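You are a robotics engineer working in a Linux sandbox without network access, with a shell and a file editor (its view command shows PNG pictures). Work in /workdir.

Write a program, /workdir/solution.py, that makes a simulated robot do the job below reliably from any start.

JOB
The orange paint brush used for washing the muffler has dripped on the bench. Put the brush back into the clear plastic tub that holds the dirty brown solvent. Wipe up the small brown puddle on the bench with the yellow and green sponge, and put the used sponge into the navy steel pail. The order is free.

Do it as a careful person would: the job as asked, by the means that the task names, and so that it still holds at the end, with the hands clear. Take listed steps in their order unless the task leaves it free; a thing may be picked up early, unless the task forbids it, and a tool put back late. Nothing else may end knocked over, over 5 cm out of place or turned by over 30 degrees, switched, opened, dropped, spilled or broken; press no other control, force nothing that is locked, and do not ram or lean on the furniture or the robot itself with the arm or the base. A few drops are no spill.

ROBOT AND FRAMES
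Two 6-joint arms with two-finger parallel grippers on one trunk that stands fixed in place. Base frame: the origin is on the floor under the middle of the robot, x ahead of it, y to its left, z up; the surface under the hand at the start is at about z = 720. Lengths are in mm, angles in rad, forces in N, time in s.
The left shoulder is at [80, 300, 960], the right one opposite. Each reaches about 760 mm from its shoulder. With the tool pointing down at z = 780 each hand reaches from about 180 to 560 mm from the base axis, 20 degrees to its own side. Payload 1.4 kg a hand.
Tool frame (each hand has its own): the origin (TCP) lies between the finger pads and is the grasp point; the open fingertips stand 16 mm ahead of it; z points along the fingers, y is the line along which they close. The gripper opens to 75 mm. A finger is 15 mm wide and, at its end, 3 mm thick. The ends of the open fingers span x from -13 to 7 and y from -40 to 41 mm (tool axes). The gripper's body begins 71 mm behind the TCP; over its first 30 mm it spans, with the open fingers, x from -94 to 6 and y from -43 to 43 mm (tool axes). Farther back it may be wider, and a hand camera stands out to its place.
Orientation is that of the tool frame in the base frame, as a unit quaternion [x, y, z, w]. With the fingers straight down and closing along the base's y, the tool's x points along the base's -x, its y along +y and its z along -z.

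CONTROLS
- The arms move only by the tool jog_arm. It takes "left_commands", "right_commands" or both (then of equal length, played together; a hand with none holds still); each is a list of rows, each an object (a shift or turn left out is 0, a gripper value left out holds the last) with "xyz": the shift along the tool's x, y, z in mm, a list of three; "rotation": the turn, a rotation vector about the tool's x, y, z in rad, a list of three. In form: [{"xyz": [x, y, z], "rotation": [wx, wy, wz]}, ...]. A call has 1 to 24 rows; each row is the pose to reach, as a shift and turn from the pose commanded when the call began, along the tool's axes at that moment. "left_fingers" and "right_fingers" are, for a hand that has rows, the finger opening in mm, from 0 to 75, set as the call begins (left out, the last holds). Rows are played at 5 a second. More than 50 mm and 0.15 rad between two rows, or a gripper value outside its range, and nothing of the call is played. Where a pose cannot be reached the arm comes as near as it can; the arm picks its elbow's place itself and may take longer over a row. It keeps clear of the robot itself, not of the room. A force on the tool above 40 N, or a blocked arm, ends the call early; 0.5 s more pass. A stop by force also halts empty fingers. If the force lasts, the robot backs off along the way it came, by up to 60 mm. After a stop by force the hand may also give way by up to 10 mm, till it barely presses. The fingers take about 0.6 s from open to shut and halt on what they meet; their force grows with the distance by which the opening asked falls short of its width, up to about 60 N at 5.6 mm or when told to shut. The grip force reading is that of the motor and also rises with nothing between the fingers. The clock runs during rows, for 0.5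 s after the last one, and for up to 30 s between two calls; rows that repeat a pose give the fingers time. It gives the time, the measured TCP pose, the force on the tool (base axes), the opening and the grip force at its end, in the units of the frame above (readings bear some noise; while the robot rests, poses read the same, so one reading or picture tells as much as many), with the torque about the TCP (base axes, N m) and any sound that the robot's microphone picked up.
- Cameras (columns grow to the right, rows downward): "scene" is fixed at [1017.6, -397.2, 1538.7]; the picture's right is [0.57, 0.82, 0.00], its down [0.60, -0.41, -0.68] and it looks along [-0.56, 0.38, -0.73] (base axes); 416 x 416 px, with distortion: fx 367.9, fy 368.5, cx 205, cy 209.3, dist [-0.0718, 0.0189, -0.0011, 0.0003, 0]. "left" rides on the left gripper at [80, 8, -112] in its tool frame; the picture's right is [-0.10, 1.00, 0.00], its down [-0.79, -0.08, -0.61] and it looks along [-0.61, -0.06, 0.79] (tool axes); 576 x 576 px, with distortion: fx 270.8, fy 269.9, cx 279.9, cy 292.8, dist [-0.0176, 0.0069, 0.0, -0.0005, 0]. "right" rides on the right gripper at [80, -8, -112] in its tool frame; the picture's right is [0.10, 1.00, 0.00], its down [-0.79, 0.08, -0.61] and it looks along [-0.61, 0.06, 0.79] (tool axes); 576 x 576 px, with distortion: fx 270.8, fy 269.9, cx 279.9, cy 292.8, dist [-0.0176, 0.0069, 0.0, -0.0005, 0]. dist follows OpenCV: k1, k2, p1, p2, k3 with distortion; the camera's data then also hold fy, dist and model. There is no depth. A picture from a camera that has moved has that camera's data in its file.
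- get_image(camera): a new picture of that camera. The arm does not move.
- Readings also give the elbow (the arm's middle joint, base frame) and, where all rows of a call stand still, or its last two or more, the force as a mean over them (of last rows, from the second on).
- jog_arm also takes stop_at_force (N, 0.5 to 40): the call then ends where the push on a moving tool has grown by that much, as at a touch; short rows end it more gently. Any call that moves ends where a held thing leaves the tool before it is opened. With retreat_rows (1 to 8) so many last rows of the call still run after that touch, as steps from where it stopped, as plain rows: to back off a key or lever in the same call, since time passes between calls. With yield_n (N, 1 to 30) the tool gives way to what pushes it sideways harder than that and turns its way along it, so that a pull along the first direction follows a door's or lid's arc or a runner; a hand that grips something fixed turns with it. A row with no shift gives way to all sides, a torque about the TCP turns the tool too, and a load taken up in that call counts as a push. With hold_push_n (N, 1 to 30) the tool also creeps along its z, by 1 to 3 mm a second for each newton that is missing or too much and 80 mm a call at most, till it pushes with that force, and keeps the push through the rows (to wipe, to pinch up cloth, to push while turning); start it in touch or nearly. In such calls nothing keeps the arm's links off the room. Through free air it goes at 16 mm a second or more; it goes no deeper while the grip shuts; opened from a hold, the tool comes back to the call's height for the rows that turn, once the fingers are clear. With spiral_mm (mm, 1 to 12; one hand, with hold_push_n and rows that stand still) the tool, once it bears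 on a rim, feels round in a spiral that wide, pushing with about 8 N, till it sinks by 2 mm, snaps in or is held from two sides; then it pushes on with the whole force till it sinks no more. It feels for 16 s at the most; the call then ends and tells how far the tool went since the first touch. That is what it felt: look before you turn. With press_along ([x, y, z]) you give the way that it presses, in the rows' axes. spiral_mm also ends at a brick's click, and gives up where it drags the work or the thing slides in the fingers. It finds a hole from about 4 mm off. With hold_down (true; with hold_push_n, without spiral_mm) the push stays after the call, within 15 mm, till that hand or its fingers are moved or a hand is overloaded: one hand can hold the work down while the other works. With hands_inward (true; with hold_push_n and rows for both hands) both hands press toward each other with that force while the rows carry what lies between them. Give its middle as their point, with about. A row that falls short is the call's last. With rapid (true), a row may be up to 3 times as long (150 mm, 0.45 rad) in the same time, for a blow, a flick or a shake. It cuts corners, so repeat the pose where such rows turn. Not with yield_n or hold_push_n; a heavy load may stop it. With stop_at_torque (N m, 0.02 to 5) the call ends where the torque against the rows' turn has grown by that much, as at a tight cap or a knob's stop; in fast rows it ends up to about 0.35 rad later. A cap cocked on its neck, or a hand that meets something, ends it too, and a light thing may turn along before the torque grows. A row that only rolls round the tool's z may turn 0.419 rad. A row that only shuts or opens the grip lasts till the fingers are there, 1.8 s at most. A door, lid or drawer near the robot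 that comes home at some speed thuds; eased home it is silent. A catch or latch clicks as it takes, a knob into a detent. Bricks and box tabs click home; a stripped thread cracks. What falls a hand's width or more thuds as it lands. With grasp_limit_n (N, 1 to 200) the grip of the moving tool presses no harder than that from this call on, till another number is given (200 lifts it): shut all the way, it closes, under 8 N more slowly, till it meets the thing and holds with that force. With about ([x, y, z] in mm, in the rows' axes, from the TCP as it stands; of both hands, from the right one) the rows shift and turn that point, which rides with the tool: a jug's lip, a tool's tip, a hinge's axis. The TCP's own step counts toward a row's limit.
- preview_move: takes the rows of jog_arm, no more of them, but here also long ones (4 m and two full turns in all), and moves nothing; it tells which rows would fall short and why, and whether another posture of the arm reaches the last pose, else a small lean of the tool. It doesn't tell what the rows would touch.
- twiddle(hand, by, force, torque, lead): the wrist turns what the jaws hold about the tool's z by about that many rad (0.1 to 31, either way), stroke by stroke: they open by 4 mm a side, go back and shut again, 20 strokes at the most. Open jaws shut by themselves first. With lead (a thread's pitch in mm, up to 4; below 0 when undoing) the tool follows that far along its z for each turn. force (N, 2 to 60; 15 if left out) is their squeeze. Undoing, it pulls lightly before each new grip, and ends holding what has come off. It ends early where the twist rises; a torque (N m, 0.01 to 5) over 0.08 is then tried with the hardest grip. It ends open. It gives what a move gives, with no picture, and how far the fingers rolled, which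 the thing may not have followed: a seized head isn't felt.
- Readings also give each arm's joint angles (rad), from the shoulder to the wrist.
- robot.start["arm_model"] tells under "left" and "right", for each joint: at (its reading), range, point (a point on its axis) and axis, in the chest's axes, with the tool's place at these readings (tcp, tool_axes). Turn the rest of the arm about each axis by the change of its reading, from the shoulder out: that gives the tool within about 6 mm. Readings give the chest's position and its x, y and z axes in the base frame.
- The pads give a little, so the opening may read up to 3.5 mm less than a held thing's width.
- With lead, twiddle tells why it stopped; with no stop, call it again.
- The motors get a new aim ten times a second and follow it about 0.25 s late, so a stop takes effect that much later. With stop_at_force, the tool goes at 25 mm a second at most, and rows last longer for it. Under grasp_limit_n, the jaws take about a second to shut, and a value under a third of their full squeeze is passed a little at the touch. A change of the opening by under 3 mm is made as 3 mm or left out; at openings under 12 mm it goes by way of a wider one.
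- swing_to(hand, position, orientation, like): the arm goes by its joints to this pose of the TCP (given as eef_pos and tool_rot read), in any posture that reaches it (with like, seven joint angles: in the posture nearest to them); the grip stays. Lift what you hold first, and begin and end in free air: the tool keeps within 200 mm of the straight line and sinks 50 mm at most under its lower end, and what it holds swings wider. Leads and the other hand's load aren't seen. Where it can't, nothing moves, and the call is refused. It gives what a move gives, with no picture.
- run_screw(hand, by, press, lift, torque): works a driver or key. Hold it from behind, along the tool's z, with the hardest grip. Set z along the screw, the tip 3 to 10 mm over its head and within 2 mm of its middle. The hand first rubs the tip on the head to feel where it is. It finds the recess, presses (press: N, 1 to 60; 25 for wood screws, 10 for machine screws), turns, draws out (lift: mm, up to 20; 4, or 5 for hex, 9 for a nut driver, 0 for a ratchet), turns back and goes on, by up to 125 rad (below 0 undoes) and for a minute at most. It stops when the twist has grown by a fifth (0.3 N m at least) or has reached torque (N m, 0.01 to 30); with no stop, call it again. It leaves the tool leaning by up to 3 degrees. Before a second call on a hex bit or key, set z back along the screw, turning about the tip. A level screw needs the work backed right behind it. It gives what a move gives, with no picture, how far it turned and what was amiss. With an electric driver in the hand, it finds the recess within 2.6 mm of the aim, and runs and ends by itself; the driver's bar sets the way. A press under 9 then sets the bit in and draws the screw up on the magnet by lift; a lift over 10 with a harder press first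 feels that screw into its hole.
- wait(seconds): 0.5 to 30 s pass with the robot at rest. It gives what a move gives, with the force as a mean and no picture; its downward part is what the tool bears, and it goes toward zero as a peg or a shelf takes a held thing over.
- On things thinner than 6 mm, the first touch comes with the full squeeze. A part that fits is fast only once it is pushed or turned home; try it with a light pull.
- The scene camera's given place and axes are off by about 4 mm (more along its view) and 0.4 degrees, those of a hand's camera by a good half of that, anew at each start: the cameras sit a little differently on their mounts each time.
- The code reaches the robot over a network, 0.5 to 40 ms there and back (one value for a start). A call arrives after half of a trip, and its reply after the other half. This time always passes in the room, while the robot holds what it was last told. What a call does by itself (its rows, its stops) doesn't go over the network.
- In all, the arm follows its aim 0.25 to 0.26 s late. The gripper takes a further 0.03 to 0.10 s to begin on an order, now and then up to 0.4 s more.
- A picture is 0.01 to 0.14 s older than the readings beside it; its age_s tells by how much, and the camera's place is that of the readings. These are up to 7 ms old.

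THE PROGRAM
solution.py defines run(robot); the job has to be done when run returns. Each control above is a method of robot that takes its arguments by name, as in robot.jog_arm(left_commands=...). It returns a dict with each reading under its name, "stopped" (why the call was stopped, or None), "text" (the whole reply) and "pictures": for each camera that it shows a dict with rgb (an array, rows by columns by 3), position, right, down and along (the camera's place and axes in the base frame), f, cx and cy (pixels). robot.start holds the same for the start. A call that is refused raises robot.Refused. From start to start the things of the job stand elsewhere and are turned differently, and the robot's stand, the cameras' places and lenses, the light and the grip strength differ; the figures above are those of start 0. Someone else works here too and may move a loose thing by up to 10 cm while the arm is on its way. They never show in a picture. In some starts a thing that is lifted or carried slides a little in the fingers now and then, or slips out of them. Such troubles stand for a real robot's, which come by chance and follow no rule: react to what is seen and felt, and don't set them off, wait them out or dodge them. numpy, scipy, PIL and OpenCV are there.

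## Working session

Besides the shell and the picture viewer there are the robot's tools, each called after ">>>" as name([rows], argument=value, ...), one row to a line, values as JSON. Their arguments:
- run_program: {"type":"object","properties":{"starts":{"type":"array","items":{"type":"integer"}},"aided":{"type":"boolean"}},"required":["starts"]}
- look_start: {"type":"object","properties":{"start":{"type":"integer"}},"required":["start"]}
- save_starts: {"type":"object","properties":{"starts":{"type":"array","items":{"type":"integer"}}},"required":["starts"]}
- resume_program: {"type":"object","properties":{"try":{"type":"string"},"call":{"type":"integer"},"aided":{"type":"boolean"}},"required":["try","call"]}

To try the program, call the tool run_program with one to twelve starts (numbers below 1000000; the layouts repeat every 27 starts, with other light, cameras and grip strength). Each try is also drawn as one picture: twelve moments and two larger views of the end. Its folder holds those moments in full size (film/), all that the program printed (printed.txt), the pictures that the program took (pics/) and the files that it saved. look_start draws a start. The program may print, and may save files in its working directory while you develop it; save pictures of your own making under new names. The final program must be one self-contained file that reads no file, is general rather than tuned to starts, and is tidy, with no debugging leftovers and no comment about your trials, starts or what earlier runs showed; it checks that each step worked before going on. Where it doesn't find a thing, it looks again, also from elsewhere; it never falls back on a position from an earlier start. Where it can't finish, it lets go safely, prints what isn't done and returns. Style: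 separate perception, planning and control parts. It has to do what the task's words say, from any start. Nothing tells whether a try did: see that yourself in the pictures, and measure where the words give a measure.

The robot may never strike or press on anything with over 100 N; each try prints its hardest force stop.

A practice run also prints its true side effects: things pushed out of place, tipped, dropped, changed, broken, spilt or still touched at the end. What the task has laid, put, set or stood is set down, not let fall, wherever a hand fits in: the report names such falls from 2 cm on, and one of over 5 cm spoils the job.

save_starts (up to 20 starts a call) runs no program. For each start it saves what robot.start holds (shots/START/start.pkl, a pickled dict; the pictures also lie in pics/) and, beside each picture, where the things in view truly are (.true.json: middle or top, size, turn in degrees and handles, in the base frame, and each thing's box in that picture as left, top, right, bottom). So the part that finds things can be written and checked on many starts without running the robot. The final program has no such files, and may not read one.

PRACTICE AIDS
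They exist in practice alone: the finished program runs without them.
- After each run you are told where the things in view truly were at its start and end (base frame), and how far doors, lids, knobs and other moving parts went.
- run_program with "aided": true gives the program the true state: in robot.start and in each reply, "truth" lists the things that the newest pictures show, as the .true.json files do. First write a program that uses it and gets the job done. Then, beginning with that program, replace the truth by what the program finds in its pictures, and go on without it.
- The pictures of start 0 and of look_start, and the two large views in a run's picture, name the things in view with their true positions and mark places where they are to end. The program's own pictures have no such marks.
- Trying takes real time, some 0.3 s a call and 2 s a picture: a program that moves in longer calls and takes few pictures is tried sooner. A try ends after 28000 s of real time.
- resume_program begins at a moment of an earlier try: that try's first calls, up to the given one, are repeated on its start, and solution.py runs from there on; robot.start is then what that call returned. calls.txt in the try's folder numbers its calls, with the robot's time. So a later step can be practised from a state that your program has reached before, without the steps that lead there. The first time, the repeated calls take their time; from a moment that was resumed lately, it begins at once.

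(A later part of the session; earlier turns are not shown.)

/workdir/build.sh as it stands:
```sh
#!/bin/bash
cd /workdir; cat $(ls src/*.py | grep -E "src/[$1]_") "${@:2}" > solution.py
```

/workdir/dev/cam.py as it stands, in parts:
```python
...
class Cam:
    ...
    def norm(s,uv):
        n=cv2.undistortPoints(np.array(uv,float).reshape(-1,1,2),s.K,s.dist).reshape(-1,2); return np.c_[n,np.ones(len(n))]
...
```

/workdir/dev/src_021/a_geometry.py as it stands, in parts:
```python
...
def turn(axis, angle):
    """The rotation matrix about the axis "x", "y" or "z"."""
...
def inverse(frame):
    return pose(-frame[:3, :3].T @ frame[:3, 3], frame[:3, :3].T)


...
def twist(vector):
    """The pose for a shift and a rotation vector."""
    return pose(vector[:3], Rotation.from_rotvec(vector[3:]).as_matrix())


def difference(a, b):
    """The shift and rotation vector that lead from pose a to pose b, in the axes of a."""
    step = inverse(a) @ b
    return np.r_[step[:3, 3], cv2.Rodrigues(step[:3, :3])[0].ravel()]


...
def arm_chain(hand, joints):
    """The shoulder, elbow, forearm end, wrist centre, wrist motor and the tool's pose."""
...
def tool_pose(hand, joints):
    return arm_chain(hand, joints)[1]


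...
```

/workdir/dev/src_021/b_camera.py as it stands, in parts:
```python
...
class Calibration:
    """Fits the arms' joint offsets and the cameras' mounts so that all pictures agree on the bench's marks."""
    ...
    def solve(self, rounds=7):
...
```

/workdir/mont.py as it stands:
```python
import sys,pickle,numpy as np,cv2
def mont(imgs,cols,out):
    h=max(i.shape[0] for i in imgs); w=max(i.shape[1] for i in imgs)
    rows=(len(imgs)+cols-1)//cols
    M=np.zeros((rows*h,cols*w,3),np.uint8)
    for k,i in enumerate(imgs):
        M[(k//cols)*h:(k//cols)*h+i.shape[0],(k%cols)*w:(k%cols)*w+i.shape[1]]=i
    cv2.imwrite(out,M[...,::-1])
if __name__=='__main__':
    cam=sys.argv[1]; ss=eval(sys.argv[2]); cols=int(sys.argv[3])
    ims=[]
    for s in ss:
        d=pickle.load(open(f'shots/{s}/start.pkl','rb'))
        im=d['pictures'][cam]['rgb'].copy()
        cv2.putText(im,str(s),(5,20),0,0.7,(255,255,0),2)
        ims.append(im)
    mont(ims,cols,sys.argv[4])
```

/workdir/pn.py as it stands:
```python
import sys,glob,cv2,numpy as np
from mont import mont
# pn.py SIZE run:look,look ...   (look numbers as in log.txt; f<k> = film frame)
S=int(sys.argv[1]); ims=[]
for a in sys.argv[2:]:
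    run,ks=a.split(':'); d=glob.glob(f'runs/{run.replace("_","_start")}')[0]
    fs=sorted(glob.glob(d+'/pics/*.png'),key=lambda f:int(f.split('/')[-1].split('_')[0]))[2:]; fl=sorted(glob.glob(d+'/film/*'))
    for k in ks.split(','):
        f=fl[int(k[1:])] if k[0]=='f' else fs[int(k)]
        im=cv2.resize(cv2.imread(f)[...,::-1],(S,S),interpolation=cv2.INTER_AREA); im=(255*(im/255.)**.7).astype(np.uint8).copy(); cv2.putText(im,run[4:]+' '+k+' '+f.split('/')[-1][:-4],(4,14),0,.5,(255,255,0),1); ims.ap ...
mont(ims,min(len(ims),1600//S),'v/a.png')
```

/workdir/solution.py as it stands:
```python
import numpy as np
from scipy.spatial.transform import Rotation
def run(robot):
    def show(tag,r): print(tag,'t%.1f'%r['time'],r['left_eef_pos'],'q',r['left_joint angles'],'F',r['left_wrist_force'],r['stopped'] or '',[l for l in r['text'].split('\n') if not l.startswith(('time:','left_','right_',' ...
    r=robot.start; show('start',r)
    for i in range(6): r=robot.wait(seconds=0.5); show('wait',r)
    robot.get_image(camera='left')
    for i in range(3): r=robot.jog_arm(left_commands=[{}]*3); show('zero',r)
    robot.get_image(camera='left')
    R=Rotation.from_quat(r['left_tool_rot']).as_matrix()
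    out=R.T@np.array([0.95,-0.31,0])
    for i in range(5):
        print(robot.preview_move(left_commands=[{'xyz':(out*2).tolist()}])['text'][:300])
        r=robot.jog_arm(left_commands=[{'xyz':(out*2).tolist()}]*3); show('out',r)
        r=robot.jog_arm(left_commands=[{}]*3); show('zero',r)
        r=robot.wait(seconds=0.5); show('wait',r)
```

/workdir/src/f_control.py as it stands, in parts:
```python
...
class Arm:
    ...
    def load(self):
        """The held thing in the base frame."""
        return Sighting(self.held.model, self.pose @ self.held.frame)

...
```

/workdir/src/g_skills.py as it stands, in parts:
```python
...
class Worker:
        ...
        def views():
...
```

```bash
cd /workdir && ./build.sh a-h dev/dbg.py; sed 's/\[.left joints.*//; s/\[.stops so.*//' runs/024_start1000/printed.txt | cut -c1-200; ls runs/024_start1000/film runs/024_start1000/pics | tail -30; python3 pn.py 800 024_1000:f10,f11
```

```text
start t124.2 [582.5, 39.1, 794.4] q [0.318, 1.309, 0.0, 0.567, 1.098, 1.299, 1.894] F [-13.8, 3.9, 1.3]  
wait t125.2 [581.8, 39.4, 794.8] q [0.318, 1.312, 0.0, 0.56, 1.107, 1.299, 1.895] F [-13.8, 2.4, 1.4]  
wait t126.3 [581.9, 39.4, 794.7] q [0.318, 1.312, 0.0, 0.559, 1.107, 1.299, 1.895] F [-12.5, 3.6, 0.7]  
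wait t127.3 [581.9, 39.4, 794.7] q [0.318, 1.312, 0.0, 0.559, 1.107, 1.299, 1.895] F [-11.7, 2.9, 1.8]  
wait t128.3 [582.0, 39.4, 794.7] q [0.318, 1.312, 0.0, 0.559, 1.107, 1.299, 1.895] F [-12.7, 3.0, 1.3]  
wait t129.3 [582.0, 39.5, 794.7] q [0.318, 1.312, 0.0, 0.559, 1.107, 1.299, 1.895] F [-13.3, 3.7, 1.5]  
wait t130.3 [582.0, 39.5, 794.7] q [0.316, 1.312, 0.0, 0.559, 1.107, 1.299, 1.895] F [-12.4, 3.1, 0.3]  
zero t131.4 [582.1, 39.5, 794.6] q [0.316, 1.312, 0.0, 0.559, 1.107, 1.299, 1.895] F [-13.0, 3.6, 1.0]  
zero t132.5 [582.1, 39.5, 794.6] q [0.316, 1.312, 0.0, 0.557, 1.107, 1.299, 1.895] F [-12.0, 3.0, 2.3]  
zero t133.6 [582.2, 39.6, 794.6] q [0.316, 1.312, 0.0, 0.557, 1.107, 1.299, 1.895] F [-11.3, 3.1, 1.3]  
every row is in reach
out t134.8 [580.9, 39.7, 787.5] q [0.318, 1.339, 0.0, 0.532, 1.119, 1.299, 1.895] F [-10.7, 3.4, 0.7]  
zero t135.9 [580.9, 39.7, 787.6] q [0.318, 1.339, 0.0, 0.532, 1.119, 1.299, 1.895] F [-9.9, 1.6, 1.4]  
wait t136.9 [581.0, 39.7, 787.6] q [0.318, 1.339, 0.0, 0.532, 1.119, 1.299, 1.895] F [-10.2, 2.5, -0.4]  
every row is in reach
out t138.0 [582.3, 39.5, 787.9] q [0.316, 1.356, 0.0, 0.497, 1.138, 1.299, 1.895] F [-9.9, 3.8, 0.5]  
zero t139.1 [582.4, 39.5, 787.9] q [0.316, 1.356, 0.0, 0.496, 1.138, 1.299, 1.895] F [-10.8, 3.0, 0.4]  
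wait t140.1 [582.4, 39.5, 788.0] q [0.316, 1.356, 0.0, 0.496, 1.138, 1.299, 1.895] F [-9.1, 1.8, 0.9]  
every row is in reach
out t141.4 [576.7, 40.1, 773.1] q [0.318, 1.374, 0.0, 0.513, 1.129, 1.293, 1.895] F [12.5, -3.8, -1.6] stopped in row 3 (left hand): the force on the tool passed its limit at 40 N (the readings are fr
zero t142.5 [581.0, 38.6, 775.0] q [0.318, 1.375, 0.0, 0.506, 1.115, 1.293, 1.895] F [11.8, -4.4, -1.3]  
wait t143.5 [581.1, 38.6, 774.6] q [0.318, 1.375, 0.0, 0.51, 1.112, 1.293, 1.895] F [13.0, -3.7, -1.1]  
every row is in reach
out t144.6 [582.3, 38.4, 789.7] q [0.318, 1.365, 0.0, 0.469, 1.155, 1.293, 1.895] F [-19.8, 5.7, 2.0]  
zero t145.7 [574.4, 41.0, 778.9] q [0.318, 1.365, 0.0, 0.506, 1.155, 1.293, 1.895] F [-36.9, 10.8, 0.8]  
wait t146.8 [574.4, 41.0, 778.9] q [0.318, 1.367, 0.0, 0.506, 1.155, 1.293, 1.895] F [-38.5, 12.0, 0.1]  
every row is in reach
out t147.6 [574.6, 38.3, 773.1] q [0.318, 1.381, 0.0, 0.504, 1.14, 1.283, 1.895] F [5.2, -0.3, -0.8] stopped in row 2 (left hand): the force on the tool passed its limit at 40 N (the readings are from
zero t148.7 [575.2, 38.2, 774.3] q [0.318, 1.384, 0.0, 0.492, 1.148, 1.283, 1.895] F [10.9, -2.9, -0.8]  
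wait t149.7 [575.3, 38.1, 774.3] q [0.318, 1.384, 0.0, 0.492, 1.147, 1.283, 1.895] F [11.4, -3.6, -0.6]  
runs/024_start1000/film:
00_0s.png
01_14s.png
02_25s.png
03_44s.png
04_54s.png
05_67s.png
06_79s.png
07_90s.png
08_102s.png
09_120s.png
10_135s.png
11_150s.png

runs/024_start1000/pics:
126_left.json
126_left.png
130_left.json
130_left.png
```

View /workdir/runs/024_start1000/film.png

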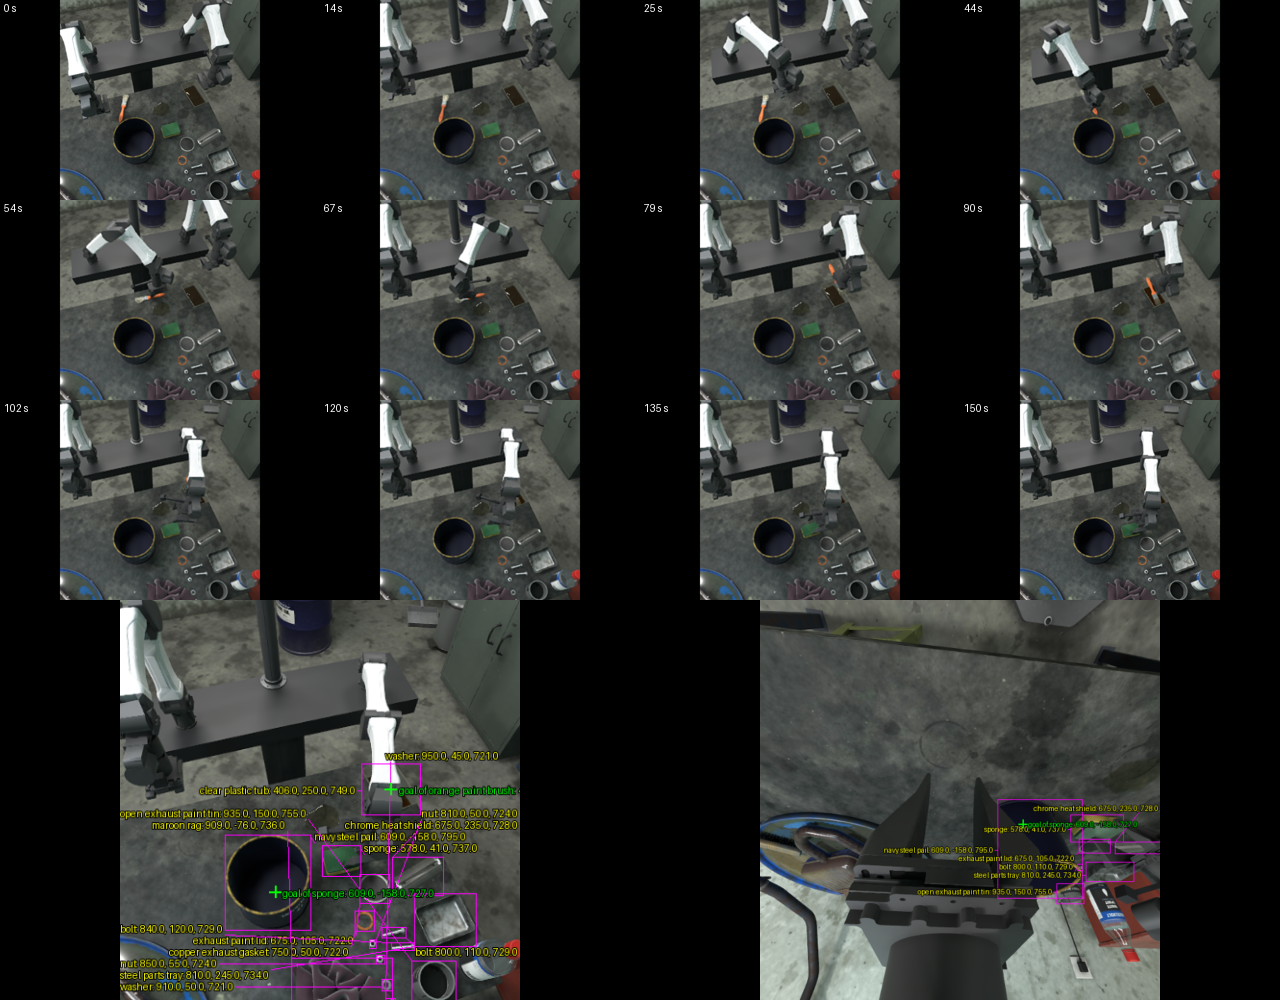

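```bash
cd /workdir && cat > dev/tdefl.py <<'E'
import sys,re; sys.path.insert(0,'/workdir/dev'); sys.path.insert(0,'/workdir')
from runviews import *
from scipy.optimize import least_squares
rows=[]
for d in sorted(glob.glob('/workdir/runs/02[0123]_*')):
    D=pickle.load(open(d+'/views.pkl','rb')); F={}; last={}; prev={}
    for l in open(d+'/log.txt'):
        m=re.match(r'\s+([lr]) t\S+ \S+ n\d+ \S+ pos \[([^\]]*)\] err \[([^\]]*)\] F \[([^\]]*)\]',l)
        if m: last[m[1]]=(np.array(m[4].split(','),float),np.array(m[3].split(),float))
        m=re.match(r'\s+LOOK (\d+) (left|right)',l)
        if m: F[int(m[1])+2]=last[m[2][0]]
    for h in HANDS:
        V=[(i,x) for i,x in enumerate(D) if x['camera']==h]; mount=inverse(tool_pose(h,V[0][1]['joints']))@V[0][1]['given']
        def res(e): return np.r_[np.concatenate([difference(tool_pose(h,x['joints']+e[:6])@mount@twist(e[6:]),x['pose'])/Calibration.HAND_PLAY for i,x in V]),e/Calibration.HAND_SPREAD]
        e=least_squares(res,np.zeros(12),loss='cauchy',x_scale=Calibration.HAND_SPREAD).x
        for i,x in V:
            if i not in F: continue
            q=x['joints']+e[:6]; P,M=arm_chain(h,q); S=x['pose']@inverse(mount@twist(e[6:]))
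            ax=turn('z',q[0])[:,1]; J=np.array([np.cross(ax,M[:3,3]-P[k]) for k in range(3)])
            Jw=np.array([np.r_[j,ax*250] for j in J]); r=np.r_[(S-M)[:3,3],M[:3,:3]@difference(M,S)[3:]*250]
            dq=np.linalg.solve(Jw@Jw.T+np.eye(3)*3000,Jw@r)
            rows.append((int(d.split('start')[1]),i-2,h=='left',q[1],q[2],*np.degrees(dq),*(J@F[i][0]/1000),np.linalg.norm((S-M)[:3,3]),*(S-M)[:3,3],F[i][0]@turn('z',q[0])[:,0],F[i][1][2]))
A=np.array(rows); np.save('/workdir/dev/defl.npy',A)
print(len(A)); 
for r in A[np.argsort(-A[:,11])[:30]]: print(int(r[0]),int(r[0])%27,int(r[1]),'LR'[int(1-r[2])],'q %.2f %.2f'%tuple(r[3:5]),'dq',r[5:8],'tau',r[8:11],'S-M',r[12:15],'Frad %.1f errz %.1f'%tuple(r[15:17]))
im=np.full((800,1600,3),255,np.uint8)
for r in A:
    cv2.circle(im,(int(r[4]/2.4*800),int(400-r[6]*150)),2,(0,0,255) if r[0]%27==1 else (0,0,0),-1)
    cv2.circle(im,(int(1200+r[9]*80),int(400-r[6]*150)),2,(0,0,255) if r[0]%27==1 else (0,0,0),-1)
cv2.imwrite('/workdir/v/a.png',im)
E
OMP_NUM_THREADS=1 python3 dev/tdefl.py
```

```text
1320
3002 5 33 L q 1.35 0.55 dq [-2.28 -0.31 -0.75] tau [-1.71 -2.33 -2.18] S-M [10.23 -2.67 26.12] Frad 9.6 errz -8.8
136 1 40 L q 0.95 1.28 dq [-0.37 -3.52  0.11] tau [-0.62 -1.77 -1.41] S-M [ 20.12 -10.14  14.34] Frad 5.9 errz -1.8
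1000 1 41 L q 1.32 0.58 dq [-0.12  2.5   0.93] tau [1.84 3.1  3.13] S-M [-15.95   4.08 -12.08] Frad -14.2 errz 2.1
159 24 12 L q 0.70 1.55 dq [-1.67 -0.45  1.76] tau [0.34 0.89 0.56] S-M [ 0.24  2.05 13.03] Frad -2.8 errz 0.1
160 25 48 R q 0.96 1.20 dq [-1.22 -0.44  1.6 ] tau [0.55 2.42 2.24] S-M [-0.88  0.57 11.81] Frad -8.9 errz 4.9
160 25 60 R q 0.95 1.23 dq [-1.3  -0.28  1.26] tau [0.83 0.53 0.05] S-M [-0.15  0.74 11.4 ] Frad -0.6 errz -6.9
136 1 30 L q 1.33 0.58 dq [0.18 0.93 0.67] tau [2.67 3.57 3.21] S-M [-8.2   0.05 -6.7 ] Frad -14.3 errz 3.4
159 24 11 L q 0.62 1.63 dq [-1.24 -0.85  1.03] tau [-0.13  0.29  0.38] S-M [ 3.54 -0.15  9.83] Frad -1.2 errz 3.3
160 25 58 R q 0.94 1.22 dq [-0.94 -0.61  1.64] tau [-0.61 -0.35  0.  ] S-M [-0.81  0.59 10.32] Frad 0.2 errz 6.4
136 1 33 L q 1.32 0.55 dq [0.19 0.77 0.78] tau [2.85 3.37 2.89] S-M [-6.86  2.3  -7.32] Frad -12.5 errz 5.4
140 5 31 L q 1.32 0.59 dq [-0.84  2.22 -0.29] tau [-0.9  -2.41 -2.73] S-M [-8.2   4.11 -3.98] Frad 12.9 errz -11.3
136 1 34 L q 1.35 0.47 dq [-0.57  1.33  0.51] tau [1.41 2.09 2.16] S-M [-7.8   1.63 -2.6 ] Frad -9.8 errz -0.9
3002 5 34 L q 1.29 0.65 dq [-1.11  2.29 -0.42] tau [1.63 1.88 1.48] S-M [-7.27  3.88 -1.48] Frad -6.2 errz -10.8
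155 20 32 R q 1.05 0.56 dq [0.02 0.84 0.47] tau [2.36 3.28 3.13] S-M [-5.4  -0.37 -5.44] Frad -12.4 errz 0.6
150 15 89 R q 1.22 0.37 dq [-0.55 -0.19 -0.  ] tau [-1.59 -1.49 -1.23] S-M [ 0.86 -0.26  7.35] Frad 4.7 errz 7.2
137 2 49 R q 0.98 0.56 dq [-0.57 -0.44 -0.51] tau [-1.38 -2.21 -2.25] S-M [3.63 0.92 6.39] Frad 9.2 errz 0.9
160 25 47 R q 0.89 1.11 dq [-0.46  2.15 -2.26] tau [-0.51 -0.74 -0.49] S-M [-2.43 -0.17 -6.71] Frad 2.1 errz 5.0
153 18 11 L q 1.26 0.66 dq [ 0.49  0.31 -0.21] tau [2.44 2.82 2.23] S-M [ 1.51  3.57 -5.88] Frad -9.0 errz -11.6
140 5 30 L q 1.31 0.59 dq [-1.09  0.91 -0.49] tau [-1.79 -1.9  -1.47] S-M [-0.35  0.7   6.54] Frad 6.0 errz 8.0
152 17 27 L q 0.64 1.54 dq [-0.57 -0.7   0.83] tau [-0.31  0.12  0.36] S-M [ 1.61 -0.98  6.27] Frad -1.0 errz 3.6
500004 18 10 L q 1.16 0.93 dq [0.42 0.22 0.05] tau [1.57 0.94 0.27] S-M [ 0.15  3.36 -5.37] Frad -0.3 errz -14.3
160 25 57 R q 0.88 1.12 dq [-0.31  1.69 -1.84] tau [-0.38 -0.22  0.01] S-M [-2.45  0.67 -5.69] Frad 0.1 errz 5.6
155 20 10 R q 0.71 1.75 dq [ 0.    0.09 -0.08] tau [0.2  0.17 0.06] S-M [ 2.5  -5.62 -0.34] Frad -0.2 errz 2.3
161 26 16 L q 0.70 1.47 dq [-0.37 -0.85  0.53] tau [-0.3  -0.16  0.09] S-M [ 3.4  -0.48  4.95] Frad 0.2 errz 5.6
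155 20 11 R q 0.59 1.73 dq [ 0.11  0.28 -0.33] tau [0.87 0.55 0.04] S-M [ 1.9  -5.34 -1.85] Frad -0.1 errz -6.9
153 18 10 L q 1.26 0.62 dq [ 0.39  0.26 -0.16] tau [0.49 0.6  0.51] S-M [ 1.65  3.12 -4.79] Frad -2.1 errz 5.4
153 18 9 L q 1.15 0.90 dq [ 0.31  0.28 -0.09] tau [-1.3  -0.97 -0.43] S-M [ 1.13  3.24 -4.63] Frad 1.2 errz 9.8
143 8 31 L q 0.70 1.31 dq [ 0.12  0.49 -1.35] tau [-0.26 -1.13 -0.91] S-M [ 1.33 -2.77 -4.58] Frad 4.3 errz -5.6
161 26 10 R q 0.86 1.45 dq [ 0.03  0.11 -0.02] tau [0.87 1.59 1.04] S-M [ 2.75 -4.68 -0.68] Frad -4.3 errz 2.9
161 26 11 R q 0.78 1.42 dq [ 0.06  0.21 -0.05] tau [ 0.85 -0.13 -0.56] S-M [ 2.15 -4.62 -1.37] Frad 2.5 errz -7.1
```

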